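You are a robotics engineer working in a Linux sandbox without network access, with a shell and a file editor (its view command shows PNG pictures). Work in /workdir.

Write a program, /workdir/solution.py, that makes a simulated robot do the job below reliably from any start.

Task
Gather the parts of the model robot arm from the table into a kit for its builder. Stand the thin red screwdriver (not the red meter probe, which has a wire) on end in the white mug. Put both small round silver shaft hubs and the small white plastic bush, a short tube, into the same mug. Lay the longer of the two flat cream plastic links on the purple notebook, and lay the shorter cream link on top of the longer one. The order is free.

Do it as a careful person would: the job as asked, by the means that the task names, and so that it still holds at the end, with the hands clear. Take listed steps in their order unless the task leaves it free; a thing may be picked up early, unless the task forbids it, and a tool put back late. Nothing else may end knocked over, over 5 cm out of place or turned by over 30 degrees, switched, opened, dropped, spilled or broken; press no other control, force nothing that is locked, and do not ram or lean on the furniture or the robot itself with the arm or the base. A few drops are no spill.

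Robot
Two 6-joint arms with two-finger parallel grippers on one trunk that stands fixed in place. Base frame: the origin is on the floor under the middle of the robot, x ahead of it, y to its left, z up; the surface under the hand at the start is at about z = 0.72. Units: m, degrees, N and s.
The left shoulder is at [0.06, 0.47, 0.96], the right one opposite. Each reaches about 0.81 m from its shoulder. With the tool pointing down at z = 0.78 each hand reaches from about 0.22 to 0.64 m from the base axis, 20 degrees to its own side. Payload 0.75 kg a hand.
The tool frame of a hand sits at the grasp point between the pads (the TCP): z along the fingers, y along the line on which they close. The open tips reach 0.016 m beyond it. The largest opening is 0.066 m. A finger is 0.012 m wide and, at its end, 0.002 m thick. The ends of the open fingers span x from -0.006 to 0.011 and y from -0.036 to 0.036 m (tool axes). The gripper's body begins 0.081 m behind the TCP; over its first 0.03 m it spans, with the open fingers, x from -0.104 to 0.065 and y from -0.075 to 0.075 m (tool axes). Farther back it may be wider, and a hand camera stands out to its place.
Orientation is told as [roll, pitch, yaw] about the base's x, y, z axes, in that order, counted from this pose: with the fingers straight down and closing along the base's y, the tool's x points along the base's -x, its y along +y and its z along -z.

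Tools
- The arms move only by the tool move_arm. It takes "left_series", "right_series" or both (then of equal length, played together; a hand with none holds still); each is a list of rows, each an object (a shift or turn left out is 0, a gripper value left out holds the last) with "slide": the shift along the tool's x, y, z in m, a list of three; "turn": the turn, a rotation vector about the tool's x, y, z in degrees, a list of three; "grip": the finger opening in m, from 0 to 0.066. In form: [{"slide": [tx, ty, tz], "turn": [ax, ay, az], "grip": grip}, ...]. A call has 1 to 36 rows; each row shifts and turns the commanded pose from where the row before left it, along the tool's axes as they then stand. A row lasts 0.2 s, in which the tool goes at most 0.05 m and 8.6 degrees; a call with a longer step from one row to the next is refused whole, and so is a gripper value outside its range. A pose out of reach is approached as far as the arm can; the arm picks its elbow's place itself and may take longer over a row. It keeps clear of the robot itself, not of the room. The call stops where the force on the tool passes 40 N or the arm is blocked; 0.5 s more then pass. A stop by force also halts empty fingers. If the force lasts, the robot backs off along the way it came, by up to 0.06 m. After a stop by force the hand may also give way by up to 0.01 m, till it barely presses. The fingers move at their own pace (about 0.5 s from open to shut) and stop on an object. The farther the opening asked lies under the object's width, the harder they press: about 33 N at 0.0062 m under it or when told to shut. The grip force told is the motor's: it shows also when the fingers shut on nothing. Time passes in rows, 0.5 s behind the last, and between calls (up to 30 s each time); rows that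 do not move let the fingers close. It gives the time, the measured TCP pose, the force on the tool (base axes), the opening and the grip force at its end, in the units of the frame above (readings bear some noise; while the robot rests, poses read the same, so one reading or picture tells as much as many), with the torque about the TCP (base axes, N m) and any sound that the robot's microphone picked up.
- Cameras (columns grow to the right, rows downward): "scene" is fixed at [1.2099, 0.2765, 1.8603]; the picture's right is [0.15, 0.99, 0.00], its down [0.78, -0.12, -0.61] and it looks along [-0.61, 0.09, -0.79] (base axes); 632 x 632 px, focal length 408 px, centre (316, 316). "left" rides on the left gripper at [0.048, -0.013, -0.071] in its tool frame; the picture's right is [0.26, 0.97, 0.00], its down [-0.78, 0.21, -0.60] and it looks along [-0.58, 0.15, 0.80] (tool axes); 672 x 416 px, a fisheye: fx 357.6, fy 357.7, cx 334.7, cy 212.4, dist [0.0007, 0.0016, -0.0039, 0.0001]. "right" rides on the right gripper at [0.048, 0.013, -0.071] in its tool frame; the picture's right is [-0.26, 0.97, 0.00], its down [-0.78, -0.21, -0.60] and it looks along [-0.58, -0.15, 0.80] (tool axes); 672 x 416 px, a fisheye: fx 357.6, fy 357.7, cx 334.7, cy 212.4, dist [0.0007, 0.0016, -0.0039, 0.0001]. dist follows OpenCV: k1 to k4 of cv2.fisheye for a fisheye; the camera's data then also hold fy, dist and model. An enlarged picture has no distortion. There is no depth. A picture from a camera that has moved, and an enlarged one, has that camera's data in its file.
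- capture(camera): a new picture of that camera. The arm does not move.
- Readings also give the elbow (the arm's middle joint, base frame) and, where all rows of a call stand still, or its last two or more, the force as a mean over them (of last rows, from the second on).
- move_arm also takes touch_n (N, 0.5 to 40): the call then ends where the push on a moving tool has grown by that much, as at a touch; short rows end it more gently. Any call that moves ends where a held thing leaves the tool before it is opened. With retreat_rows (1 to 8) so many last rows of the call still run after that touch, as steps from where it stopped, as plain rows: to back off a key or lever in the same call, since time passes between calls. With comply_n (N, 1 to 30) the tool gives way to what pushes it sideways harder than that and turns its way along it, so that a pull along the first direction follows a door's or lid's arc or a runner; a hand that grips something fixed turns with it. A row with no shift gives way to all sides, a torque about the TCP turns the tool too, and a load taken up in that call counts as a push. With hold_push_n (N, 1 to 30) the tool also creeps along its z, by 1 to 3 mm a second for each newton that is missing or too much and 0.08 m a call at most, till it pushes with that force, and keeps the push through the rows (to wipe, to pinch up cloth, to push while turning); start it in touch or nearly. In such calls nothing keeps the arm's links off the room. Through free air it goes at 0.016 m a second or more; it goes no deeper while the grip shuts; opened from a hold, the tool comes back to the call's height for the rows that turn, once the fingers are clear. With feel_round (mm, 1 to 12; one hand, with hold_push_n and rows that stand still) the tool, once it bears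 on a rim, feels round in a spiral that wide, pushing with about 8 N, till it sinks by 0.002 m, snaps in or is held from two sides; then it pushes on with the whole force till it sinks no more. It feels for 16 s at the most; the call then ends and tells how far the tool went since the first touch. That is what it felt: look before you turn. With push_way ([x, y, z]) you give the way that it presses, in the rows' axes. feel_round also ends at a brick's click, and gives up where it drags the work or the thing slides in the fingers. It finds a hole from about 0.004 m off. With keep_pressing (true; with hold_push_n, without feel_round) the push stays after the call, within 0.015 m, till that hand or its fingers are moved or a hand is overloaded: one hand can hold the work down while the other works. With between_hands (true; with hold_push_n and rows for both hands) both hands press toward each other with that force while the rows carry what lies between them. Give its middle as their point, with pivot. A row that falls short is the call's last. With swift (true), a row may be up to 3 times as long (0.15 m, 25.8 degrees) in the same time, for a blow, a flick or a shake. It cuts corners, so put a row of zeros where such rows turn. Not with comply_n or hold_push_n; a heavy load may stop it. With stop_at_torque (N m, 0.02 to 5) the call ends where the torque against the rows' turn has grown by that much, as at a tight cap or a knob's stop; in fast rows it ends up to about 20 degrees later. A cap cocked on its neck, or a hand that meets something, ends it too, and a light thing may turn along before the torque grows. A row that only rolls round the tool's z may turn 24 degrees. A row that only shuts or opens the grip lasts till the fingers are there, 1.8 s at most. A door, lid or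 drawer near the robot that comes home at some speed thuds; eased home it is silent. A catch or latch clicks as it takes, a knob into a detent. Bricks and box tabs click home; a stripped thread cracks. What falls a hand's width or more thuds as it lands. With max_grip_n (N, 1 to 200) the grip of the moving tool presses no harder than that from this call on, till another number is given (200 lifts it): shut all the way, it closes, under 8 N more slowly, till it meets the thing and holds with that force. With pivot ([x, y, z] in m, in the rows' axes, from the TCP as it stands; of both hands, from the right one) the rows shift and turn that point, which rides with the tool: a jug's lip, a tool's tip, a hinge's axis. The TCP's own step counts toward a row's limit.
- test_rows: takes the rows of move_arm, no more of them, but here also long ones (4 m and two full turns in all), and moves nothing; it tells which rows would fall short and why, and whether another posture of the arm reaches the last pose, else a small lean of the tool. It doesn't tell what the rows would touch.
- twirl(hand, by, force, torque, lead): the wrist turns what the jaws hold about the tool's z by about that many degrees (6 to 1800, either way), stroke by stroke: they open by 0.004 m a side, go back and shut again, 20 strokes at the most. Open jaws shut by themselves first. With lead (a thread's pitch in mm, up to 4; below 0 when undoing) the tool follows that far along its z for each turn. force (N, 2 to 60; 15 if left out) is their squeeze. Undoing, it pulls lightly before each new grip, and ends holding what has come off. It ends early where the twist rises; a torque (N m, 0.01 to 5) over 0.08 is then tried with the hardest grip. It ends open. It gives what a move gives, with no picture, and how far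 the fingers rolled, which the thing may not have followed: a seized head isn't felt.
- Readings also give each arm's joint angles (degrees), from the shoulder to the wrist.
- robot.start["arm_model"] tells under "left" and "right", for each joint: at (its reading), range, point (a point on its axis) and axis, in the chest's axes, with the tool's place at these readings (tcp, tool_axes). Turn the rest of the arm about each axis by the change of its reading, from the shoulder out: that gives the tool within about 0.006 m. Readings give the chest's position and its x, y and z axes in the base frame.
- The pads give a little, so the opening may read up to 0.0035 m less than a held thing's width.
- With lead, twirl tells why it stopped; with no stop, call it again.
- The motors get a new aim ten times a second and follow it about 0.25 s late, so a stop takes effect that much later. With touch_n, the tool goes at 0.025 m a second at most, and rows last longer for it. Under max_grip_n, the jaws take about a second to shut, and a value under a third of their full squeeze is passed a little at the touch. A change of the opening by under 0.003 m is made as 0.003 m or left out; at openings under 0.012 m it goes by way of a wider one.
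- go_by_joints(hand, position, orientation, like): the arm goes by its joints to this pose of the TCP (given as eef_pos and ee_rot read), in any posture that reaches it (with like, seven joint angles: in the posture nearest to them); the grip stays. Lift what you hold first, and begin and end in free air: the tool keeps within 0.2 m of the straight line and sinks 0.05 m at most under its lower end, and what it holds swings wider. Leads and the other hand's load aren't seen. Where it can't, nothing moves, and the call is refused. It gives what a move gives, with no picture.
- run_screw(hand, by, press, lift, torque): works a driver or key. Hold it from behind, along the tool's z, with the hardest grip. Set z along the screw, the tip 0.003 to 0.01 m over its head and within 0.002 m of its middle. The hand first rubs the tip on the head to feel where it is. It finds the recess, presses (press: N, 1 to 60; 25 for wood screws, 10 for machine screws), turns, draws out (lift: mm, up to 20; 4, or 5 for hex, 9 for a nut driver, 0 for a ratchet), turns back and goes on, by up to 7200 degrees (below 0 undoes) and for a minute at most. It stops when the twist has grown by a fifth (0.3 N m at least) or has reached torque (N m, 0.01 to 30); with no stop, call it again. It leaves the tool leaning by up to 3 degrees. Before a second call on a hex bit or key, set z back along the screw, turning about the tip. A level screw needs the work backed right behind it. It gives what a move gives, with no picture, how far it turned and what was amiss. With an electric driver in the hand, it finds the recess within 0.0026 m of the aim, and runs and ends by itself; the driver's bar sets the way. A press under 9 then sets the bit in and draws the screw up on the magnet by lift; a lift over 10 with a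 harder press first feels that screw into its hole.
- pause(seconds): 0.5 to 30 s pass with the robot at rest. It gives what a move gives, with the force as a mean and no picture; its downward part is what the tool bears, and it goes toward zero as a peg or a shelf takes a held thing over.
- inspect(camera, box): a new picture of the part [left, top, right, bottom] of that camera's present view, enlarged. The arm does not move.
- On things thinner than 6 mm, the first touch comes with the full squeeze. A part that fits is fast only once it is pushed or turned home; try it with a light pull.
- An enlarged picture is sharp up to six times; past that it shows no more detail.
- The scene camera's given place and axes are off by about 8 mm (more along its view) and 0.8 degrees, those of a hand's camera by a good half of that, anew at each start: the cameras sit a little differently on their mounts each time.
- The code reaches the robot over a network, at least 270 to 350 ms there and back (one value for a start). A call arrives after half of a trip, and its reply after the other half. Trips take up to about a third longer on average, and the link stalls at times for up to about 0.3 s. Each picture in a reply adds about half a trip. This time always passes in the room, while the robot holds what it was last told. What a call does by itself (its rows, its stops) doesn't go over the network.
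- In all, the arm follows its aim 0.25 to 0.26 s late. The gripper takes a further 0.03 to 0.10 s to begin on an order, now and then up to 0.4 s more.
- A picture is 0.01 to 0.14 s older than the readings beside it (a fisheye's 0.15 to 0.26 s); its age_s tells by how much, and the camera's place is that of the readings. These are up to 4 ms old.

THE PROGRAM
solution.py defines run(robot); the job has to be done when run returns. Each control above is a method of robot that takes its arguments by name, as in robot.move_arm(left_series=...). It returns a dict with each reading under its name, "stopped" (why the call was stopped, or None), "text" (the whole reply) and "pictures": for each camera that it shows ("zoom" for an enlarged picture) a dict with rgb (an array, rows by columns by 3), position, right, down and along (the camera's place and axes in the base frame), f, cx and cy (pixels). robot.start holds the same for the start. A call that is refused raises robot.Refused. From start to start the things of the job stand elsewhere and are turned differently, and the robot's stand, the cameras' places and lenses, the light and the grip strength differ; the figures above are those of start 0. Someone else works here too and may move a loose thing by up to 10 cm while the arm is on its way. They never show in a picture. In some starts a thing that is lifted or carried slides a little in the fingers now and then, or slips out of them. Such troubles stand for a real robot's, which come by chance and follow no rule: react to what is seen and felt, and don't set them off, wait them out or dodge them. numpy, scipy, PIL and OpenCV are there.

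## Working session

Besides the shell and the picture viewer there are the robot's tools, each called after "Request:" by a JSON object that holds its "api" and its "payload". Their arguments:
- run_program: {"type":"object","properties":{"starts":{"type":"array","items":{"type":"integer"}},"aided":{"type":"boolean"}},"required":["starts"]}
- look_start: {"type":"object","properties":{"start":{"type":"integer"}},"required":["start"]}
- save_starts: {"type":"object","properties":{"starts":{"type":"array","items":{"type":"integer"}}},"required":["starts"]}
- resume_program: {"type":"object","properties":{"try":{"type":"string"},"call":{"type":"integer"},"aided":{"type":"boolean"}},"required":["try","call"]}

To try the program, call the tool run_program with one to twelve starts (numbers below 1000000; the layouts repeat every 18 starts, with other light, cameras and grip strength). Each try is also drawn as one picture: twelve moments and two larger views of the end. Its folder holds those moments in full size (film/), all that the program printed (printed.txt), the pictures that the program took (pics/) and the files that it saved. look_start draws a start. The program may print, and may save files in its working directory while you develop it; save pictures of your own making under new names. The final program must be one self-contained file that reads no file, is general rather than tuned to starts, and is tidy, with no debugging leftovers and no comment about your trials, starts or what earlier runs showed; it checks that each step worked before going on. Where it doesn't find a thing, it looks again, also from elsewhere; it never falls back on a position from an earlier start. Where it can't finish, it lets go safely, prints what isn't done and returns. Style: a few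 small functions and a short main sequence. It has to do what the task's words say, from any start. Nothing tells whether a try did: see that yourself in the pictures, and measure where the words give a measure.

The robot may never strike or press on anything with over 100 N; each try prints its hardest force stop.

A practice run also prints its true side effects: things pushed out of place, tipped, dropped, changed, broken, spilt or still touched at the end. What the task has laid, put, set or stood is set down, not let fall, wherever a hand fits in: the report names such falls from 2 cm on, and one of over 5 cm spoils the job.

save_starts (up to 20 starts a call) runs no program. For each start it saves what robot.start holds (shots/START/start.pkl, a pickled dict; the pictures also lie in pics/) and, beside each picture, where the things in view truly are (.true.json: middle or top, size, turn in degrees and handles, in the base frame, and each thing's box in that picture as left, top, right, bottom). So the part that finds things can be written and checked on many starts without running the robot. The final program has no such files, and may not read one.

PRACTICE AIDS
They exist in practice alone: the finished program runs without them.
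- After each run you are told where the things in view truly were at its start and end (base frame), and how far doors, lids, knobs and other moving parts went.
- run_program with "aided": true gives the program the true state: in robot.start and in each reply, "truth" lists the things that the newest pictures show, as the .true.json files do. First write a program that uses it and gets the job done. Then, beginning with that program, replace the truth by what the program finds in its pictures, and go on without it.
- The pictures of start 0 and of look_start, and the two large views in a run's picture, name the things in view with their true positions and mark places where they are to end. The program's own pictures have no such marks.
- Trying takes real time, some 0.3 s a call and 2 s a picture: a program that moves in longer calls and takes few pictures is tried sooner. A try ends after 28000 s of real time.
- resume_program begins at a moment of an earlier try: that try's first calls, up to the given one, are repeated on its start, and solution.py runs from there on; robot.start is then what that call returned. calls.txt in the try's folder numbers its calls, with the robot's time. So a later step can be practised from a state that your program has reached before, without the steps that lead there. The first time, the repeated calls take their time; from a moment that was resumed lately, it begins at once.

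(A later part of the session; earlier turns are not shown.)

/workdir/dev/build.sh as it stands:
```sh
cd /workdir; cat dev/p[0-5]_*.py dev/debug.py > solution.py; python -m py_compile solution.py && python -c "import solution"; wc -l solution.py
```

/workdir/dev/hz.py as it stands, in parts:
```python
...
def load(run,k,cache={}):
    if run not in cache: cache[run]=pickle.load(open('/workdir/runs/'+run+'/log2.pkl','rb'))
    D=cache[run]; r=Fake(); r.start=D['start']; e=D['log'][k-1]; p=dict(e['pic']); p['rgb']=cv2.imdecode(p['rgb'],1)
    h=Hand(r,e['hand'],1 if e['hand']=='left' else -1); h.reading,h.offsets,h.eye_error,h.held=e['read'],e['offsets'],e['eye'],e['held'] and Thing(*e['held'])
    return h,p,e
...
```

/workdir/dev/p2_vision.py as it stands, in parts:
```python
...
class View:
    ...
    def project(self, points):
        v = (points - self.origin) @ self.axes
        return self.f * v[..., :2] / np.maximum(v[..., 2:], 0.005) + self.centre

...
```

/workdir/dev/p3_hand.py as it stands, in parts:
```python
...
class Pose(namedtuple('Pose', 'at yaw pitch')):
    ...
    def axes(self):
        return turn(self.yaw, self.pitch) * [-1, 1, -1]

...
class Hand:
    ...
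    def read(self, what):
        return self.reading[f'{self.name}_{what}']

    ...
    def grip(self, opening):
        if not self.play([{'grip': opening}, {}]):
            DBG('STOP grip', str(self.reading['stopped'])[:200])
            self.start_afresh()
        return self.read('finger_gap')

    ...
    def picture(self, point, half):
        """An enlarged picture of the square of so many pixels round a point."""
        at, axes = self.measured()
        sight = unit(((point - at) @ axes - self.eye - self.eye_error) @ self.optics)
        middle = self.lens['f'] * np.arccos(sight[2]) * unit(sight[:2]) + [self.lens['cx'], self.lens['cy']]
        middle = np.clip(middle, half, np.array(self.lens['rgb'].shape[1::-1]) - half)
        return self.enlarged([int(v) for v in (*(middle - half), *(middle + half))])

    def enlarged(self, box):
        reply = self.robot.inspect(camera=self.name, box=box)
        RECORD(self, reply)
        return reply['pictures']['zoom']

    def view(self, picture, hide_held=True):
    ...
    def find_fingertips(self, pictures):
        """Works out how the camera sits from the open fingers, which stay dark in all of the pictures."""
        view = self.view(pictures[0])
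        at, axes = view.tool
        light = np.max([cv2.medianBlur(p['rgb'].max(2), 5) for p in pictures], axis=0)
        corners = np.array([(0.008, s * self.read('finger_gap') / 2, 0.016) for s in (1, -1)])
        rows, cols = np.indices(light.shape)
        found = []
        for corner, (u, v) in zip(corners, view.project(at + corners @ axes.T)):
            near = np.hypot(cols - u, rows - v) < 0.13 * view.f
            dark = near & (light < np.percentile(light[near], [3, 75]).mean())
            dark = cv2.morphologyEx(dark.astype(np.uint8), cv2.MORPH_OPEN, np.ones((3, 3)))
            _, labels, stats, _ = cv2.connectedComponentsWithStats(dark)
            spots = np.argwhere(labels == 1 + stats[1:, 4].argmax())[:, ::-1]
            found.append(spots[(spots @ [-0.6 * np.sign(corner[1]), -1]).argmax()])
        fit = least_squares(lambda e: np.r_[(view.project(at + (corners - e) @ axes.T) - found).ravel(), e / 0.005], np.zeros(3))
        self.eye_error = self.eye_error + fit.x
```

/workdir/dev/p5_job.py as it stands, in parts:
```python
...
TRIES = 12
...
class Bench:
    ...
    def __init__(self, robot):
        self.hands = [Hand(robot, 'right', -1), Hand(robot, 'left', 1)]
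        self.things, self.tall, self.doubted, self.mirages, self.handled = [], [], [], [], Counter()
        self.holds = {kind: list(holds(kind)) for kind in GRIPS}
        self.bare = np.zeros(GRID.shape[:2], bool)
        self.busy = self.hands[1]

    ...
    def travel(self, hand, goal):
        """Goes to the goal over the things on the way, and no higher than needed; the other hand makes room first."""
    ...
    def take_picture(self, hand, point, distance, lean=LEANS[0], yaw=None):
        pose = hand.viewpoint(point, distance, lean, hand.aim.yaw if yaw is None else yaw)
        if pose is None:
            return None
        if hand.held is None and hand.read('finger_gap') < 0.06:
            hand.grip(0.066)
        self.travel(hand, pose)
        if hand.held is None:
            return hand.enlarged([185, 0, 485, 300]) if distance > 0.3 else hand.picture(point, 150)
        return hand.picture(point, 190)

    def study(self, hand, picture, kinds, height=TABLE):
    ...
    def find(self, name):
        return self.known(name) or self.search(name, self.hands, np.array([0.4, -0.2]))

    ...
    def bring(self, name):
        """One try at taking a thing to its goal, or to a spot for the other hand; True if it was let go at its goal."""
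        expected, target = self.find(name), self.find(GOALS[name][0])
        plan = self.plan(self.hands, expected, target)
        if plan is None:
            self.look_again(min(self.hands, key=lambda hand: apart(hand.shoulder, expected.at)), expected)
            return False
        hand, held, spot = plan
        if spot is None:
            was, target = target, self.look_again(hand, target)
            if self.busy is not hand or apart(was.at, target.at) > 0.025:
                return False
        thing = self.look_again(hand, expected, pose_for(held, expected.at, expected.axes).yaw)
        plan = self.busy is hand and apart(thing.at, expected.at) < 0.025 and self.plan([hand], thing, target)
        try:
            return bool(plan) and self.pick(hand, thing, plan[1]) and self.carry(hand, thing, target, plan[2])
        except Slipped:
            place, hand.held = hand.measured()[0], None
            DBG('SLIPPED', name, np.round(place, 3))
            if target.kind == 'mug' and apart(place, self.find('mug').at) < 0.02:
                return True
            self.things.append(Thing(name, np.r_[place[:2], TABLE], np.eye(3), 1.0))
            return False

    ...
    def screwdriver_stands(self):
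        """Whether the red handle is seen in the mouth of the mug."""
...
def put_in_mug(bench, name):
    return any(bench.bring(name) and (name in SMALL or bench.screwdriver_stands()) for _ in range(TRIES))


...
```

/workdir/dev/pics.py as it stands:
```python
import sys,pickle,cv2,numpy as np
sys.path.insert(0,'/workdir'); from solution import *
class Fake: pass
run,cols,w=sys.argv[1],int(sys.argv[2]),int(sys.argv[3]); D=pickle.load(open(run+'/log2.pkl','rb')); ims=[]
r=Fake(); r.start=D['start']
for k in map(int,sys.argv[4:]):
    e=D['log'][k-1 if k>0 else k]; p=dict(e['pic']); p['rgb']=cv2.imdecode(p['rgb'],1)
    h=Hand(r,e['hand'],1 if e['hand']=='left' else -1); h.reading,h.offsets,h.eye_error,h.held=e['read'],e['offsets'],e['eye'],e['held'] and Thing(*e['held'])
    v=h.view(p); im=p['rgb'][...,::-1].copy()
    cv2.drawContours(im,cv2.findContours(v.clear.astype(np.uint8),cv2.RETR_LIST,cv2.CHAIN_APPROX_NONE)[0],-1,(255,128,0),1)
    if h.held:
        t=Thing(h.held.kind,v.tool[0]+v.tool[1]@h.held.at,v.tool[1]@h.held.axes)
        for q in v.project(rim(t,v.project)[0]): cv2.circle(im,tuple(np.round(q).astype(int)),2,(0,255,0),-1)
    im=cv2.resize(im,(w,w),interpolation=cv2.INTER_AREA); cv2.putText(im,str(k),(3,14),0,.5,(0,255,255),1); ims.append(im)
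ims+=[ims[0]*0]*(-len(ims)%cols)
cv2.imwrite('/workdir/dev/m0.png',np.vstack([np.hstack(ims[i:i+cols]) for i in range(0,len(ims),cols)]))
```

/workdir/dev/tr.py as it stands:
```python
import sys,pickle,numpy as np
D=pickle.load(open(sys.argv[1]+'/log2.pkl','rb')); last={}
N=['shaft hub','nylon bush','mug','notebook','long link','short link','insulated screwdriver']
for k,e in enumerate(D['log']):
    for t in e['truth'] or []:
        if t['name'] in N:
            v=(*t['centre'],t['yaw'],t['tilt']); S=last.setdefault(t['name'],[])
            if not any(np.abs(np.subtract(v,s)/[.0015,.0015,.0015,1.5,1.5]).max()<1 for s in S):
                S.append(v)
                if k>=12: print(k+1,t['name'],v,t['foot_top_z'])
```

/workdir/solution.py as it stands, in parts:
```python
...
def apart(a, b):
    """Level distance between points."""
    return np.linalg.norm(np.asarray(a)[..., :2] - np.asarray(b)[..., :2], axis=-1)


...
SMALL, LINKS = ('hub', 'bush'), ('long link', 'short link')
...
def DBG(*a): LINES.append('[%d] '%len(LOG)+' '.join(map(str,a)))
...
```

```bash
cd /workdir && grep -v search runs/014_start50/dbg.txt | sed -n '45,200p' | cut -c1-200
```

```text
[30] plan long link [0.406 0.236 0.72 ] 71 [3.5] left None
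[31] confirm long link e1.00 s1.00 [1. 0.] [ 2.2 -0.5 -1. ]
[31]   stage 0.015 [-0.5  1.1 -2.   1.2  2.3  0.9] [-9.6, 10.5, 6.9]
[31] pick long link yaw -109 pitch 40 miss [0.4 1.2 0.3] [-10.1, 12.1, 7.4]
[31] FORCED long link
[31] STOP left None [  -94.9   157.5    74.6 -1120.6   327.7  2890.3] [51.0, 35.3, 0.0, 73.1, -25.5, 77.9, 11.2]
[31] SLIPPED long link [0.435 0.141 0.891]
[31] plan long link [0.435 0.141 0.72 ] 0 [inf, 10.4, inf, 9.6] left (array([0.38, 0.03]), 90)
[32] confirm long link e0.42 s0.98 [1.  0.5] [15.1 17.  -2.4]
[32] plan long link [0.436 0.186 0.731] 105 [inf, inf, inf, 3.7] left (array([0.38, 0.09]), 90)
[33] confirm long link e0.47 s0.93 [1.   0.12] [-22.  -10.5  11.3]
[33] plan long link [0.412 0.185 0.729] 105 [16.4, 3.7] left (array([0.38, 0.09]), 90)
[34] confirm long link e1.00 s1.00 [0.99 0.33] [ 9.2 13.   0.6]
[34]   stage 0.015 [-2.2 -1.4  1.2  1.4 -4.2 -7.8] [3.2, -2.3, 6.2]
[34] pick long link yaw 105 pitch 15 miss [ 3.9  2.8 -2.9] [-9.6, 6.8, 5.9]
[35] held long link e1.00 [-2.  -1.2  0.5] [-0.5  1.1  0.1]
[35]   stage 0.015 [-1.4  1.3 -3.5 -2.4  5.7 -2.1] [-10.0, 12.6, 5.0]
[35] place long link yaw 90 pitch 9 miss [ 1.1 -1.6  3. ] 0.0348
[35] plan long link [0.381 0.088 0.723] 90 [1.6, inf] right None
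[36] confirm notebook e0.99 s0.90 [1. 0.] [-4.7  4.6 -0.8]
[37] confirm long link e1.00 s1.00 [1. 0.] [  1.7 -11.3  -2.2]
[37] plan long link [0.383 0.077 0.72 ] 91 [2.5] right None
[38] confirm long link e1.00 s0.81 [1.   0.22] [-0.6 -0.7  1. ]
[38]   stage 0.015 [ 0.4  0.3 -0.5 -2.6  3.2 -4.6] [-12.0, -17.4, 6.3]
[38] pick long link yaw -89 pitch 30 miss [-0.6  0.3  0.9] [-12.2, -17.2, 6.4]
[38] FORCED long link
[38] STOP right None [-30.8  23.7   2.7  11.2  -2.2  23.4] [35.0, 50.9, 0.0, 60.6, 29.7, 52.2, 112.3]
[38] SLIPPED long link [ 0.52  -0.056  0.82 ]
[38] plan long link [ 0.52  -0.056  0.72 ] 0 [26.4, inf, 36.3, inf] right None
[39] confirm notebook e1.00 s0.92 [1. 0.] [ 0.4  0.9 -0.3]
[40] confirm long link e0.33 s1.00 [0.14 0.03] [ 2.   8.6 -3. ]
[42] plan long link [0.45  0.018 0.72 ] 89 [7.0, inf, 14.9, 7.8] right None
[43] confirm notebook e0.97 s0.93 [1. 0.] [-0.3  0.1 -0.3]
[44] confirm long link e1.00 s1.00 [1.   0.03] [-1.5 -2.5  5.4]
[44] plan long link [0.449 0.016 0.72 ] 90 [6.4, 14.6] right None
[45] confirm long link e0.97 s0.78 [1.   0.07] [-0.2 -1.4  4.5]
[45]   stage 0.015 [ 0.6 -0.8  1.5  2.4  2.2 -5. ] [-14.1, -15.1, 6.5]
[45] pick long link yaw 90 pitch -25 miss [ 1.7 -3.3  9.3] [-16.4, -18.8, 12.9]
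[45] MISSED 0.009256360464720892 0.0596
[45] plan long link [0.449 0.015 0.725] 90 [5.9, inf] right None
[46] confirm notebook e0.97 s0.89 [1. 0.] [0.2 0.5 0.2]
[47] confirm long link e1.00 s1.00 [0.99 0.03] [0.1 1.  0.9]
[47] plan long link [0.449 0.016 0.72 ] 90 [7.3, 14.1] right None
[48] confirm long link e0.91 s0.91 [1.  0.1] [-0.5 -1.7  4.6]
[48]   stage 0.015 [ 0.   0.8 -0.9  1.   2.  -2.2] [-15.8, -16.4, 5.6]
[48] pick long link yaw 90 pitch -24 miss [ 2.7 -3.4 10. ] [-17.5, -18.4, 10.2]
[48] MISSED 0.010028866004805681 0.0596
[48] plan long link [0.448 0.015 0.725] 90 [5.6, inf] right None
[49] confirm notebook e0.99 s0.90 [1. 0.] [ 0.4  0.4 -0.4]
[50] confirm long link e1.00 s1.00 [0.99 0.03] [0.4 1.4 0.8]
[50] plan long link [0.449 0.017 0.72 ] 90 [7.5, 14.4] right None
[51] confirm long link e0.96 s0.73 [1.   0.05] [-1.  -1.8  4.4]
[51]   stage 0.015 [-1.1  0.1 -0.6 -1.8  4.1  1.7] [-11.7, -12.8, 6.5]
[51] pick long link yaw 90 pitch -25 miss [ 2.3 -1.6  5.5] [-17.2, -18.4, 12.0]
[51] MISSED 0.005533923473926672 0.0596
[51] plan long link [0.448 0.015 0.724] 90 [5.3, inf] right None
[52] confirm notebook e0.99 s0.87 [1. 0.] [ 1.7  1.6 -0.6]
[53] confirm long link e1.00 s1.00 [0.99 0.03] [0.8 1.4 1. ]
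[53] plan long link [0.449 0.017 0.72 ] 90 [7.5, 13.9] right None
[54] confirm long link e0.91 s0.89 [1.  0.1] [-0.9 -1.9  4.3]
[54]   stage 0.015 [-1.3  0.1 -2.2 -4.1  0.7  2.5] [-11.9, -11.7, 4.6]
[54] pick long link yaw 90 pitch -25 miss [ 1.7 -2.8  7.3] [-16.9, -17.5, 12.0]
[54] MISSED 0.007290017753050493 0.0596
[54] plan long link [0.448 0.015 0.724] 90 [5.1, inf] right None
[55] confirm notebook e1.00 s0.93 [1. 0.] [ 3.   1.9 -0.4]
[56] confirm long link e1.00 s1.00 [1.   0.03] [0.3 0.8 1. ]
[56] plan long link [0.449 0.016 0.72 ] 90 [8.0, 12.9] right None
[57] confirm long link e0.93 s0.70 [1.   0.18] [-0.2 -1.7  4.2]
[57]   stage 0.015 [ 0.8 -0.5  0.1  1.1  1.5 -0.3] [-15.1, -14.1, 7.6]
[57] pick long link yaw 90 pitch -34 miss [-0.5  1.3  0.2] [-14.6, -13.6, 6.5]
[58] held long link e0.92 [ 1.7 -0.3  1.3] [0.4 0.1 0.2]
[58] confirm notebook e1.00 s0.22 [0.88 0.  ] [-0.2  0.  -1.3]
[58]   stage 0.015 [ 0.3  1.  -0.6 -3.5 -0.7  4.5] [-17.9, -12.1, 5.3]
[58] place long link yaw 67 pitch -30 miss [0.8 0.9 2. ] 0.0381
[59] confirm notebook e1.00 s0.89 [0.9 0. ] [ 3.6 -1.1  0.6]
[60] confirm long link e1.00 s1.00 [1.   0.02] [ 3.6 -1.3 -0.4]
[60] plan short link [0.493 0.112 0.72 ] 5 [inf, inf, inf, 3.6] left (array([0.4 , 0.06]), 60)
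[61] confirm short link e1.00 s1.00 [0.99 0.  ] [-23.1  -0.7  -1.4]
[61] plan short link [0.47  0.111 0.72 ] 6 [inf, 3.5] left (array([0.4 , 0.06]), 60)
[62] confirm short link e0.98 s0.92 [0.99 0.13] [1.2 4.3 1.3]
[62]   stage 0.015 [ 0.3 -1.   2.6 -2.5 -0.7  8.8] [2.2, -1.4, 4.8]
[62] pick short link yaw -175 pitch 10 miss [-0.1 -2.4 -3.2] [-5.8, 4.7, 5.4]
[63] held short link e0.98 [ 0.9 -0.4  0.6] [ 1.6  0.  -3.3]
[63]   stage 0.015 [ 0.5  1.2 -1.6 10.6  3.9  3.6] [-13.2, 18.6, 4.1]
[63] place short link yaw -117 pitch 10 miss [ 2.1 -2.9  4.4] 0.0407
[63] plan short link [0.402 0.057 0.724] 60 [1.4, inf] right None
[64] confirm long link e1.00 s1.00 [1.   0.02] [ 0.2 -0.1  0.1]
[65] confirm short link e1.00 s1.00 [1. 0.] [ 5.2  7.2 -3.6]
[65] plan short link [0.408 0.064 0.72 ] 60 [1.6] right None
[66] confirm short link e0.94 s0.90 [1.   0.24] [-1.3 -0.7  0.1]
[66]   stage 0.015 [ 1.  -0.9  1.6 -4.2 -4.6 -2.9] [-11.8, -17.8, 5.5]
[66] pick short link yaw 60 pitch -20 miss [ 0.1  0.3 -0.1] [-13.7, -19.1, 8.6]
[67] held short link e0.94 [ 1.3 -0.4  0.5] [ 0.8 -0.7 -0.1]
[67] confirm long link e0.88 s0.49 [1.   0.07] [-0.5 -0.6 -1.4]
[67]   stage 0.015 [-5.  -3.8 -4.1 -5.9  9.7  0.4] [-16.5, -12.1, 4.7]
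[67] place short link yaw 68 pitch -19 miss [1.4 0.3 0.7] 0.0385
[68] confirm short link e0.96 s1.00 [1.   0.31] [ 2.1 -0.7 -0.1]
[68] balance [ 1.9 -0.8 -0.1] short link 0.0 0.96
[68] plan screwdriver [0.489 0.418 0.72 ] 49 [inf, inf, inf, 5.3] left (array([0.44, 0.09]), 30)
[69] confirm screwdriver e0.97 s1.00 [1. 0.] [-1.4  1.7  4.7]
[69] plan screwdriver [0.488 0.42  0.72 ] 49 [inf, 5.3] left (array([0.44, 0.09]), 30)
[70] confirm screwdriver e0.91 s1.00 [1. 0.] [ 3.4 16.6  3.3]
[70]   stage 0.015 [-6.  -2.6 -3.3 -4.  16.  -1.1] [-13.4, 0.4, 5.7]
[70] pick screwdriver yaw 48 pitch 10 miss [ 1.7 -0.6  0.3] [-10.8, 1.2, 5.2]
[71] held screwdriver e1.00 [-2.  -0.5 -1. ] [-0.1 -2.4 -0.4]
[71]   stage 0.015 [-2.6 -0.6 -1.7  4.3 -1.8 -5.3] [-9.1, 7.0, 4.6]
[71] place screwdriver yaw 30 pitch 12 miss [-0.2  1.1  0.6] 0.01
[71] plan screwdriver [0.44  0.091 0.721] 30 [3.2, inf] right None
[72] confirm mug e0.99 s1.00 [1. 0.] [-1.1  5.8  1.6]
[73] confirm screwdriver e0.96 s1.00 [1. 0.] [-9.1 -1.6  2.5]
[73] plan screwdriver [0.431 0.09  0.72 ] 32 [3.7] right None
[74] confirm screwdriver e1.00 s0.88 [1. 0.] [-2.7 -1.3  3. ]
[74]   stage 0.015 [-0.8  0.1  0.5  1.3 -1.3  3.2] [-7.5, -14.5, 8.1]
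[74] pick screwdriver yaw -148 pitch 40 miss [-0.7 -0.1 -0.5] [-7.4, -14.7, 8.6]
[74] FORCED screwdriver
[74] STOP right None [ 3.1  1.9  7.5 13.3 -1.2 -2.8] [28.2, 35.2, 0.0, 61.9, 31.4, 114.2, -134.9]
[74] SLIPPED screwdriver [ 0.385 -0.187  0.988]
[75] red 0
```

```bash
cd /workdir && python dev/tr.py runs/014_start55 | head -30; python dev/pics.py runs/014_start55 3 520 31 34 35 37 119 120 121 124 126; python - <<'E'
import pickle,numpy as np
d=pickle.load(open('runs/014_start55/log2.pkl','rb'))
for k,e in enumerate(d['log']):
    if e['hand']=='left' and (k<14 or k>112 or k%8==0) and k<130: print(k+1,np.round(np.degrees(e['offsets']),1),np.round(e['eye']*1e3,1))
E
```

```text
16 shaft hub (0.437, -0.33, 0.726, -149.0, 0) [0.72, 0.732]
19 shaft hub (0.445, -0.388, 0.845, -136.0, 10) [0.837, 0.853]
20 shaft hub (0.448, -0.39, 0.783, -136.0, 10) [0.774, 0.791]
21 shaft hub (0.448, -0.389, 0.733, -136.0, 0) [0.727, 0.739]
24 nylon bush (0.296, -0.338, 0.731, -131.0, 2) [0.72, 0.741]
29 nylon bush (0.444, -0.393, 0.846, -121.0, 10) [0.834, 0.858]
30 nylon bush (0.451, -0.388, 0.783, -121.0, 10) [0.771, 0.796]
31 nylon bush (0.461, -0.371, 0.74, -171.0, 90) [0.727, 0.753]
36 long link (0.099, 0.142, 0.064, 134.0, 90) [0.036, 0.092]
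121 insulated screwdriver (0.38, 0.361, 0.726, 41.0, 30) [0.717, 0.734]
7 [0. 0. 0. 0. 0. 0.] [0. 0. 0.]
8 [0. 0. 0. 0. 0. 0.] [0. 0. 0.]
9 [0. 0. 0. 0. 0. 0.] [0. 0. 0.]
10 [0. 0. 0. 0. 0. 0.] [0. 0. 0.]
11 [0. 0. 0. 0. 0. 0.] [0. 0. 0.]
12 [0. 0. 0. 0. 0. 0.] [0. 0. 0.]
57 [ 0.2  0.1  0.1 -0.6 -0.4 -0.3] [  2.4   0.1 -19.2]
65 [ 0.2  0.1  0.1 -0.6 -0.4 -0.3] [  2.4   0.1 -19.2]
81 [ 0.2  0.1  0.1 -0.6 -0.4 -0.3] [  2.4   0.1 -19.2]
89 [ 0.2  0.1  0.1 -0.6 -0.4 -0.3] [  2.4   0.1 -19.2]
113 [ 0.2  0.1  0.1 -0.6 -0.4 -0.3] [  2.4   0.1 -19.2]
114 [ 0.2  0.1  0.1 -0.6 -0.4 -0.3] [  2.4   0.1 -19.2]
115 [ 0.2  0.1  0.1 -0.6 -0.4 -0.3] [  2.4   0.1 -19.2]
116 [ 0.2  0.1  0.1 -0.6 -0.4 -0.3] [  2.4   0.1 -19.2]
117 [ 0.2  0.1  0.1 -0.6 -0.4 -0.3] [  2.4   0.1 -19.2]
118 [ 0.2  0.1  0.1 -0.6 -0.4 -0.3] [  2.4   0.1 -19.2]
119 [ 0.2  0.1  0.1 -0.6 -0.4 -0.3] [  2.4   0.1 -19.2]
120 [ 0.1  0.5  0.3 -0.2 -0.4 -0.9] [  2.4   0.1 -19.2]
121 [ 0.1  0.5  0.3 -0.2 -0.4 -0.9] [  2.4   0.1 -19.2]
122 [-0.5  1.3  0.9  1.6 -0.9 -1.4] [  2.4   0.1 -19.2]
123 [-0.5  1.3  0.9  1.6 -0.9 -1.4] [  2.4   0.1 -19.2]
124 [-0.6  1.4  0.9  1.7 -1.  -1.5] [  2.4   0.1 -19.2]
125 [-0.6  1.4  0.9  1.7 -1.  -1.5] [  2.4   0.1 -19.2]
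126 [-0.6  1.9  0.9  1.9 -1.2 -1.6] [  2.4   0.1 -19.2]
127 [-0.6  1.9  0.9  1.9 -1.2 -1.6] [  2.4   0.1 -19.2]
128 [-0.7  2.1  1.   2.2 -1.3 -1.6] [  2.4   0.1 -19.2]
129 [-0.7  2.1  1.   2.2 -1.3 -1.6] [  2.4   0.1 -19.2]
130 [-0.7  2.3  1.1  2.3 -1.5 -1.5] [  2.4   0.1 -19.2]
```

View /workdir/dev/m0.png

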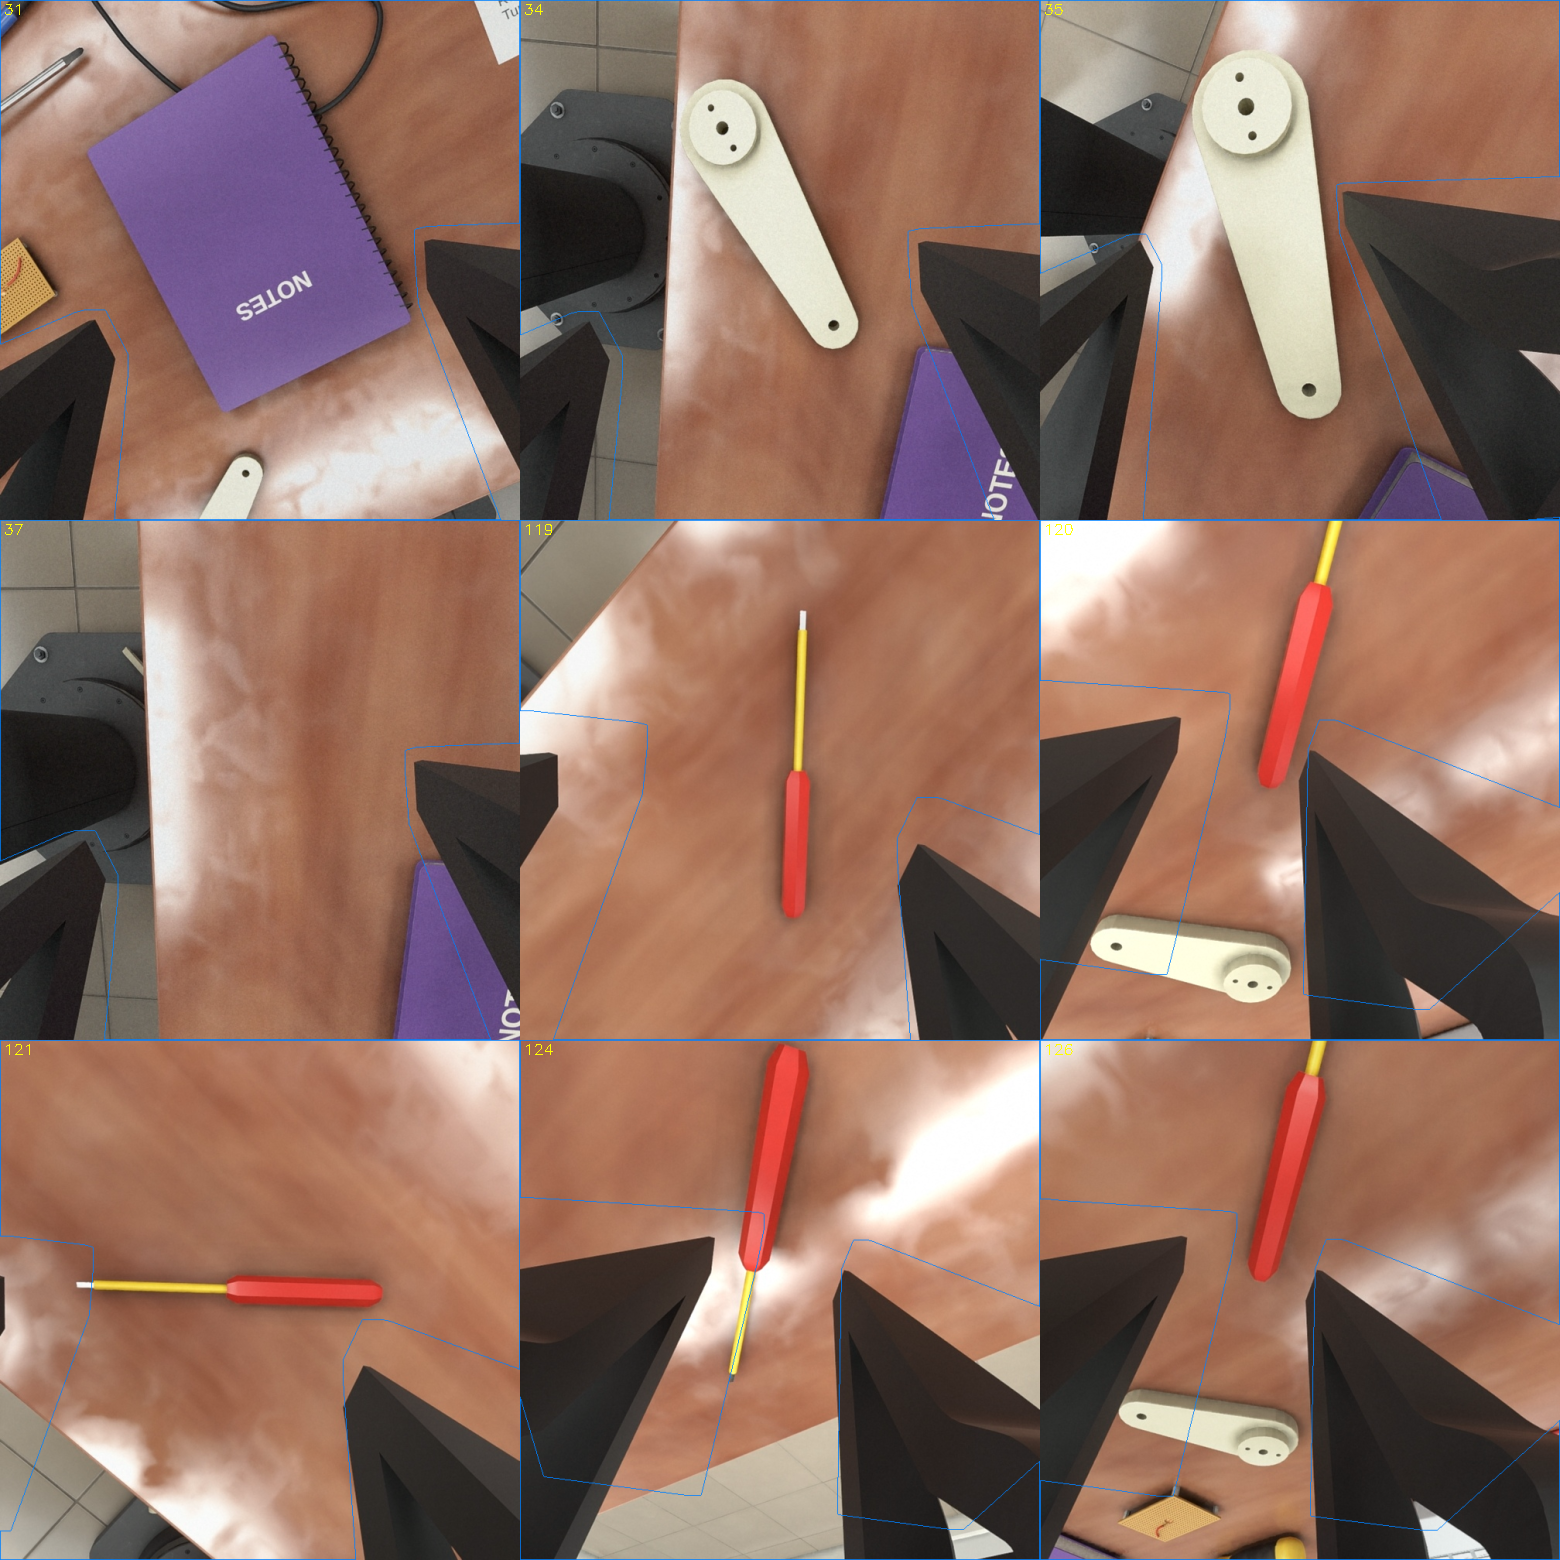

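```bash
cd /workdir && grep -h " eye " runs/01[0-4]*/dbg.txt | cut -c1-60 | awk '{$1="";print}' | head -100; cat dev/hz.py
```

```text
 right eye [-1.9 5.5 8.7] offsets [-0.5 -0.1 0. 1.2
 left eye [ 4.2 -0.9 -8.6] offsets [-1. -0.1 0.2 2.6
 right eye [-3.4 -1.8 2.3] offsets [-0.1 -0.2 0.1 0.1
 left eye [ 9.5 -2.9 -7.2] offsets [-0.8 -0. 0.1 2.2
 right eye [-0.4 -4.9 0.4] offsets [ 1. -0.2 0. -2.8
 left eye [-0.2 -3.2 -2.6] offsets [ 2.5 -0.2 -0.4 -6.7
 right eye [ 2.4 -1.5 -4.2] offsets [-0.8 -0.1 -0.2 2.
 left eye [-5.8 4.5 8.9] offsets [-1.2 0.3 0.1 3.3
 right eye [-6.6 -3.2 -0.7] offsets [-1.3 0.4 0.2 3.5
 left eye [-1.3 1.3 -5.9] offsets [ 0.2 0. 0.1 -0.6
 right eye [-2.8 -1.9 1.3] offsets [ 1.2 0.2 0.1 -3.2
 left eye [-4.1 1.8 3.9] offsets [-1.4 0. 0. 3.8
 right eye [ 4.2 -6.5 -2.4] offsets [ 0.2 0. 0.3 -0.5
 left eye [ 0. 0.4 -3.1] offsets [-0.7 -0. 0.2 1.9
 right eye [ 2.6 -1.3 -4.6] offsets [-0.8 -0.2 -0.1 2.
 left eye [-5.8 4.5 8.9] offsets [-1.1 0.3 0.2 3.2
 right eye [-5.1 -1. 5.1] offsets [-0.6 -0.3 0.1 1.6
 left eye [-2.5 -5.5 3.6] offsets [-1.4 0.1 -0. 3.9
 right eye [-11.1 -2.4 4.2] offsets [-1.4 -0.1 0. 3
 left eye [-2.6 3.8 1.1] offsets [ 0.3 -0.1 -0.1 -0.8
 right eye [-1.4 3.6 -6. ] offsets [-0. -0.2 0. 0.
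 left eye [ 0.7 3.7 -4.3] offsets [-0.3 -0.1 0.1 0.8
 right eye [ 3.4 4.1 -4. ] offsets [ 0. 0. 0.2 -0.
 left eye [ 5.2 2.2 -4.8] offsets [-0.6 -0.1 -0.1 1.6
 right eye [-6.6 -3.3 -0.3] offsets [-1.2 0.4 0.2 3.5
 left eye [-1.3 1.3 -5.8] offsets [ 0.2 0. 0. -0.6
 right eye [ 4.2 -6.5 -2.4] offsets [ 0.2 0. 0.3 -0.5
 left eye [ 0. 0.4 -3.1] offsets [-0.8 -0. 0.1 2.
 right eye [-11.1 -2.4 4.2] offsets [-1.4 -0.2 -0. 4
 left eye [-2.6 3.8 1.1] offsets [ 0.3 -0.2 -0.1 -0.8
 right eye [ 2. 2.3 -2.4] offsets [ 0.4 -0.1 0.1 -1.
 left eye [ 3.2 -1.6 -2.6] offsets [-0.1 -0.1 -0. 0.1
 right eye [-2.3 -0.5 5.7] offsets [-0.3 0.1 0.4 0.8
 left eye [-2.5 1.9 3.6] offsets [-0.9 0.1 0.2 2.4
 right eye [ 6.7 0.2 -7.8] offsets [-0.1 -0.2 0.2 0.2
 left eye [-1.3 -3.3 0.4] offsets [-0.5 0.1 -0. 1.2
 right eye [ 4.6 -2.3 -2.7] offsets [ 1.2 -0.2 0.1 -3.2
 left eye [ 4.3 -2.1 -5.8] offsets [ 2.6 -0.3 -0.4 -7.1
 right eye [-1.1 1.9 1.2] offsets [ 1.1 0.2 0.1 -3.1
 left eye [ 0.2 1.1 -2.6] offsets [ 0.4 -0. 0. -1.2
 right eye [-6.8 -1.3 10. ] offsets [ 0.2 -0.2 -0. -0.6
 left eye [-2.5 -1.7 -0.6] offsets [ 0.7 -0.3 -0.1 -1.8
 right eye [ 2. -1.1 -5.6] offsets [-0.1 0.1 0.1 0.2
 left eye [ 1.6 -2.1 -8.7] offsets [ 0.2 0.2 0.2 -0.4
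 right eye [-9.6 -0.3 4.3] offsets [ 1.3 0. 0.1 -3.6
 left eye [ 1.4 -0.4 -3. ] offsets [-0.5 -0. -0. 1.3
 right eye [-2.8 -2. 6.3] offsets [ 0.1 0.2 0.1 -0.4
 left eye [-5.1 1. -2.4] offsets [-0.8 -0.2 -0.1 2.3
 right eye [-4.4 -2.6 1.9] offsets [ 1.2 0. 0. -3.4
 left eye [ 1.9 2.2 -3.7] offsets [ 0.2 0.1 0.1 -0.7
 right eye [ 1.5 -1.2 -4.9] offsets [-0.1 -0.1 0.1 0.2
 left eye [ 1.6 -2.1 -8.7] offsets [ 0.1 0.2 0.2 -0.3
 right eye [-4.4 -2.6 1.9] offsets [ 1.1 0. -0. -3.2
 left eye [ 1.9 2.2 -3.7] offsets [ 0.2 0.1 0.1 -0.7
 right eye [ 2.5 -2. -2.7] offsets [-0.3 -0.1 0.2 0.8
 left eye [ 2.4 0.1 -19.2] offsets [ 0.2 0.1 0.1 -0
 right eye [-4.1 -4.5 2.1] offsets [-1.3 -0.1 0. 3.5
 left eye [ 5.5 0.3 -1.1] offsets [ 0.1 -0.1 0. -0.1
 right eye [ 3.6 6.1 -2. ] offsets [ 0.9 -0. 0. -2.5
 left eye [ 2.3 2.1 -5.7] offsets [-1.4 0.1 0.1 3.8
 right eye [ 6.9 -1.9 -11.9] offsets [-0.9 0.2 -0.2 2
 left eye [-4.8 3.3 9.2] offsets [-1.2 0.1 0.1 3.4
 right eye [ 5.7 1.3 -1.8] offsets [-1.3 -0.1 0. 3.8
 left eye [ 0.5 1. -3.7] offsets [ 0.3 -0.2 -0. -0.7
 right eye [ 2.4 -2.9 -0.2] offsets [ 0.1 0.1 0.3 -0.3
 left eye [ 3.4 2.5 -2.4] offsets [-0.8 -0.1 0. 2.2
import sys,pickle,cv2,numpy as np
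sys.path.insert(0,'/workdir'); from solution import *
class Fake: pass
def load(run,k,cache={}):
    if run not in cache: cache[run]=pickle.load(open('/workdir/runs/'+run+'/log2.pkl','rb'))
    D=cache[run]; r=Fake(); r.start=D['start']; e=D['log'][k-1]; p=dict(e['pic']); p['rgb']=cv2.imdecode(p['rgb'],1)
    h=Hand(r,e['hand'],1 if e['hand']=='left' else -1); h.reading,h.offsets,h.eye_error,h.held=e['read'],e['offsets'],e['eye'],e['held'] and Thing(*e['held'])
    return h,p,e
if __name__=='__main__':
    ims=[]
    for a in sys.argv[1:]:
        run,k=a.split(':'); h,p,e=load(run,int(k)); v=h.view(p); im=p['rgb'][...,::-1].copy()
        t=Thing(h.held.kind,v.tool[0]+v.tool[1]@h.held.at,v.tool[1]@h.held.axes)
        q=v.project(rim(t,v.project)[0]); c=v.project(t.place([-.03,0,.005])).astype(int)
        for u in q: cv2.circle(im,tuple(np.round(u).astype(int)),1,(0,255,0),-1)
        W=im.shape[0]; x0=np.clip(c[0]-W//7,0,W); im=cv2.resize(im[:int(W*.7),x0:x0+2*W//7],(260,640),interpolation=cv2.INTER_AREA); ims.append(im); print(W)
    cv2.imwrite('/workdir/dev/m0.png',np.hstack(ims))
```

```bash
cd /workdir && cat > dev/ft.py <<'E'
import sys; sys.path.insert(0,'dev')
from hz import *
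ims=[]
for a in sys.argv[1:]:
    run,side=a.split(':'); ks=range(1,7) if side=='right' else range(7,13)
    L=[load(run,k) for k in ks]; h=L[0][0]; P=[l[1] for l in L]
    h.eye_error=np.zeros(3); v=h.view(P[0]); at,axes=v.tool
    light=np.max([cv2.medianBlur(p['rgb'].max(2),5) for p in P],axis=0)
    im=cv2.cvtColor(light,cv2.COLOR_GRAY2BGR)
    corners=np.array([(0.008,s*h.read('finger_gap')/2,0.016) for s in (1,-1)])
    for u in v.project(at+corners@axes.T): cv2.circle(im,tuple(u.astype(int)),4,(0,0,255),-1); cv2.circle(im,tuple(u.astype(int)),int(0.13*v.f),(0,0,255),1)
    h.find_fingertips(P); v=h.view(P[0])
    for u in v.project(at+corners@axes.T): cv2.circle(im,tuple(u.astype(int)),4,(0,255,0),-1)
    print(a,np.round(h.eye_error*1e3,1),im.shape,v.f)
    ims.append(cv2.resize(im,(760,760)))
cv2.imwrite('dev/m0.png',np.hstack(ims))
E
python dev/ft.py 014_start55:left 014_start61:right
```

```text
014_start55:left [  2.4   0.1 -19.2] (672, 672, 3) 654.8
014_start61:right [  6.9  -1.9 -11.9] (672, 672, 3) 654.8
```

View /workdir/dev/m0.png

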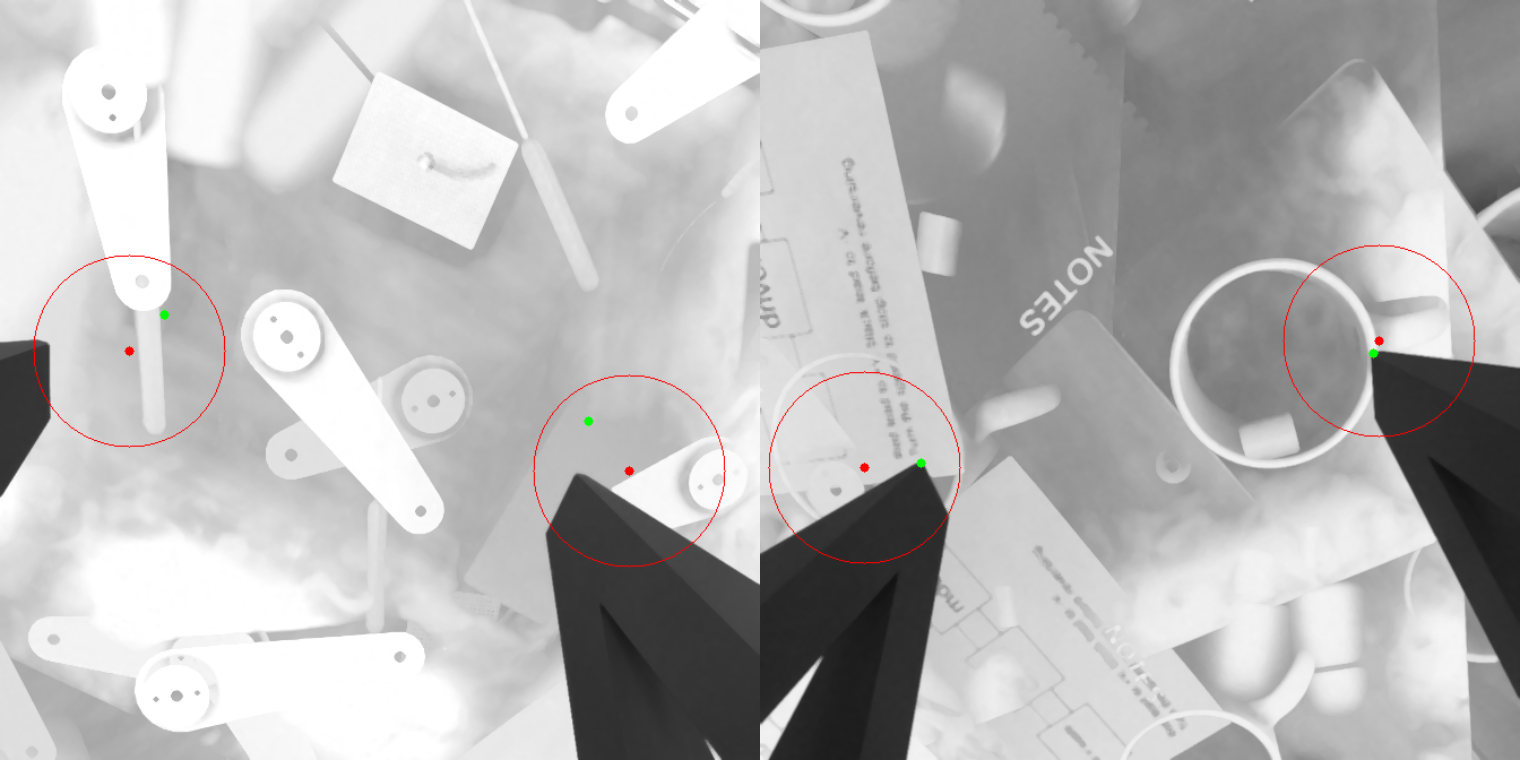

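```bash
cd /workdir && mkdir -p dev/old4 && cp dev/p[0-5]_*.py dev/old4/ && python - <<'E'
import sys; sys.path.insert(0,'dev'); from sub import sub
sub('dev/p3_hand.py',
("""        corners = np.array([(0.008, s * self.read('finger_gap') / 2, 0.016) for s in (1, -1)])
        rows, cols = np.indices(light.shape)
        found = []
        for corner, (u, v) in zip(corners, view.project(at + corners @ axes.T)):
            near = np.hypot(cols - u, rows - v) < 0.13 * view.f
            dark = near & (light < np.percentile(light[near], [3, 75]).mean())
            dark = cv2.morphologyEx(dark.astype(np.uint8), cv2.MORPH_OPEN, np.ones((3, 3)))
            _, labels, stats, _ = cv2.connectedComponentsWithStats(dark)
            spots = np.argwhere(labels == 1 + stats[1:, 4].argmax())[:, ::-1]
            found.append(spots[(spots @ [-0.6 * np.sign(corner[1]), -1]).argmax()])
""",
"""        dark = cv2.morphologyEx((light < np.percentile(light, [2, 50]).mean()).astype(np.uint8), cv2.MORPH_OPEN, np.ones((3, 3)))
        corners, found = [], []
        for side in (1, -1):
            _, labels, stats, _ = cv2.connectedComponentsWithStats(dark * (side * (np.arange(len(dark[0])) - view.centre[0]) > 0))
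            spots = np.argwhere(labels == 1 + stats[1:, cv2.CC_STAT_AREA].argmax())[:, ::-1]
            corners.append((0.008, side * self.read('finger_gap') / 2, 0.016))
            found.append(spots[(spots @ [-0.6 * side, -1]).argmax()])
"""),
("""        self.eye_error = self.eye_error + fit.x
""","""        self.eye_error = self.eye_error + fit.x
        DBG('fingertips', np.round(fit.fun[:4], 1))
"""))
sub('dev/p5_job.py',
("""        if hand.held is None and hand.read('finger_gap') < 0.06:
            hand.grip(0.066)
        self.travel(hand, pose)
        if hand.held is None:
            return hand.enlarged([185, 0, 485, 300]) if distance > 0.3 else hand.picture(point, 150)
        return hand.picture(point, 190)
""","""        arrived = self.travel(hand, pose)
        if hand.held:
            return hand.picture(point, 190)
        if arrived and hand.read('finger_gap') < 0.06:
            hand.grip(0.066)
        return hand.enlarged([185, 0, 485, 300]) if distance > 0.3 else hand.picture(point, 150)
"""),
("""            if target.kind == 'mug' and apart(place, self.find('mug').at) < 0.02:
                return True
            self.things.append""","""            if target.kind == 'mug' and apart(place, target.at) < 0.06:
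                if name not in SMALL:
                    return True
                self.fell_at_mug.append(name)
            self.things.append"""),
("""        self.things, self.tall, self.doubted, self.mirages, self.handled = [], [], [], [], Counter()
""","""        self.things, self.tall, self.doubted, self.mirages, self.fell_at_mug = [], [], [], [], []
        self.handled = Counter()
"""),
("""    return any(bench.bring(name) and (name in SMALL or bench.screwdriver_stands()) for _ in range(TRIES))
""","""    \"\"\"A small part that has slipped over the mug, and then lies nowhere on the table, is in it.\"\"\"
    try:
        return any(bench.bring(name) and (name in SMALL or bench.screwdriver_stands()) for _ in range(TRIES))
    except NotFound as missing:
        if str(missing) != name or name not in bench.fell_at_mug:
            raise
        bench.fell_at_mug.remove(name)
        return True
"""))
E
sh dev/build.sh; cat > dev/ft2.py <<'E'
import sys,glob,os; sys.path.insert(0,'dev')
from hz import *
import solution
for r in sorted(glob.glob('runs/01[0-9]_*')):
    run=os.path.basename(r)
    if not os.path.exists(r+'/log2.pkl'): continue
    for side in ('right','left'):
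        ks=range(1,7) if side=='right' else range(7,13)
        L=[load(run,k) for k in ks]; h=L[0][0]; P=[l[1] for l in L]
        if any(l[2]['hand']!=side for l in L): print(run,'skip'); continue
        old=[e['eye'] for e in load.__defaults__[0][run]['log'][12:] if e['hand']==side]
        h.eye_error=np.zeros(3); h.find_fingertips(P)
        d=(h.eye_error-old[0])*1e3 if old else np.zeros(3)
        res=np.array(eval(solution.LINES[-1].split('fingertips')[1].replace('[ ','[').replace('  ',' ').replace('  ',' ').strip().replace(' ',',').replace('[,','[').replace(',,',',').replace(',]',']')))
        if abs(d).max()>0.6 or abs(res).max()>2: print(run,side,np.round(h.eye_error*1e3,1),np.round(d,1),res)
    load.__defaults__[0].clear()
E
python dev/ft2.py; ls runs/014_start55 
```

```text
1099 solution.py
011_start20 right [-2.6 -3.2  1.2] [4.  0.1 1.9] [ 0.2  0.9 -0.2 -1. ]
011_start20 left [-1.3  1.4 -5.7] [-0.1  0.1  0.2] [ 1.  -3.8 -0.9  3.4]
011_start22 right [-2.8 -1.9  1.3] [0. 0. 0.] [ 0.5  2.  -0.5 -2.3]
011_start26 left [-2.3 -5.6  3.4] [ 0.1 -0.1 -0.2] [ 0.6 -2.5 -0.5  2.2]
012_start20 right [-2.6 -3.2  1.3] [4.  0.2 1.6] [ 0.2  0.9 -0.2 -1. ]
012_start20 left [-1.3  1.4 -5.7] [-0.1  0.1  0.2] [ 1.  -3.8 -0.9  3.5]
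013_start39 right [ 6.6  0.1 -7.6] [-0.2 -0.1  0.2] [ 0.6  2.1 -0.7 -2.3]
013_start42 left [ 4.4 -2.2 -5.8] [ 0.1 -0.   0. ] [ 0.7 -2.5 -0.6  2.2]
013_start48 right [-1.3  1.9  1.5] [-0.2  0.1  0.3] [ 0.5  2.1 -0.6 -2.4]
013_start48 left [ 0.1  1.2 -2.5] [-0.1  0.1  0.2] [ 0.6 -2.2 -0.5  2. ]
013_start50 right [ 1.5 -1.2 -4.9] [-0.5 -0.1  0.7] [-0.  -0.3  0.   0.3]
013_start50 left [10.4 -0.8 -0.1] [8.7 1.3 8.6] [-0.   0.3  0.  -0.3]
013_start51 right [-9.6 -0.3  4.3] [0. 0. 0.] [ 0.5  2.2 -0.6 -2.5]
013_start52 right [-2.9 -2.   6.5] [-0.1  0.   0.2] [ 0.6  2.7 -0.7 -3. ]
013_start53 right [-4.4 -2.6  1.9] [0. 0. 0.] [ 1.   4.2 -1.1 -4.7]
014_start50 left [10.2 -0.6  0.1] [8.5 1.4 8.8] [ 0.1 -0.  -0.  -0. ]
014_start53 right [-4.3 -2.5  1.7] [ 0.1  0.1 -0.2] [ 1.   4.3 -1.2 -4.8]
014_start55 left [0.1 8.5 3.6] [-2.3  8.4 22.8] [ 0.6 -2.4 -0.5  2.1]
014_start56 right [-4.1 -4.5  2.1] [0.1 0.  0. ] [ 0.6  2.4 -0.6 -2.7]
014_start63 right [ 5.6  1.2 -1.6] [-0.1 -0.1  0.2] [ 0.6  2.5 -0.7 -2.8]
014_start65 right [ 2.4 -3.  -0.1] [-0.1 -0.1  0.2] [ 0.5  1.9 -0.5 -2.1]
calls.txt
dbg.txt
film
film.png
log2.pkl
pics
printed.txt
solution.py
```

```bash
cd /workdir && python dev/ft.py 013_start50:left 011_start20:right 014_start55:left && python -c "
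import cv2; im=cv2.imread('dev/m0.png'); cv2.imwrite('dev/m0.png',cv2.resize(im,None,fx=.7,fy=.7,interpolation=cv2.INTER_AREA))"
```

```text
013_start50:left [10.4 -0.8 -0.1] (672, 672, 3) 654.8
011_start20:right [-2.6 -3.2  1.2] (672, 672, 3) 654.8
014_start55:left [0.1 8.5 3.6] (672, 672, 3) 654.8
```

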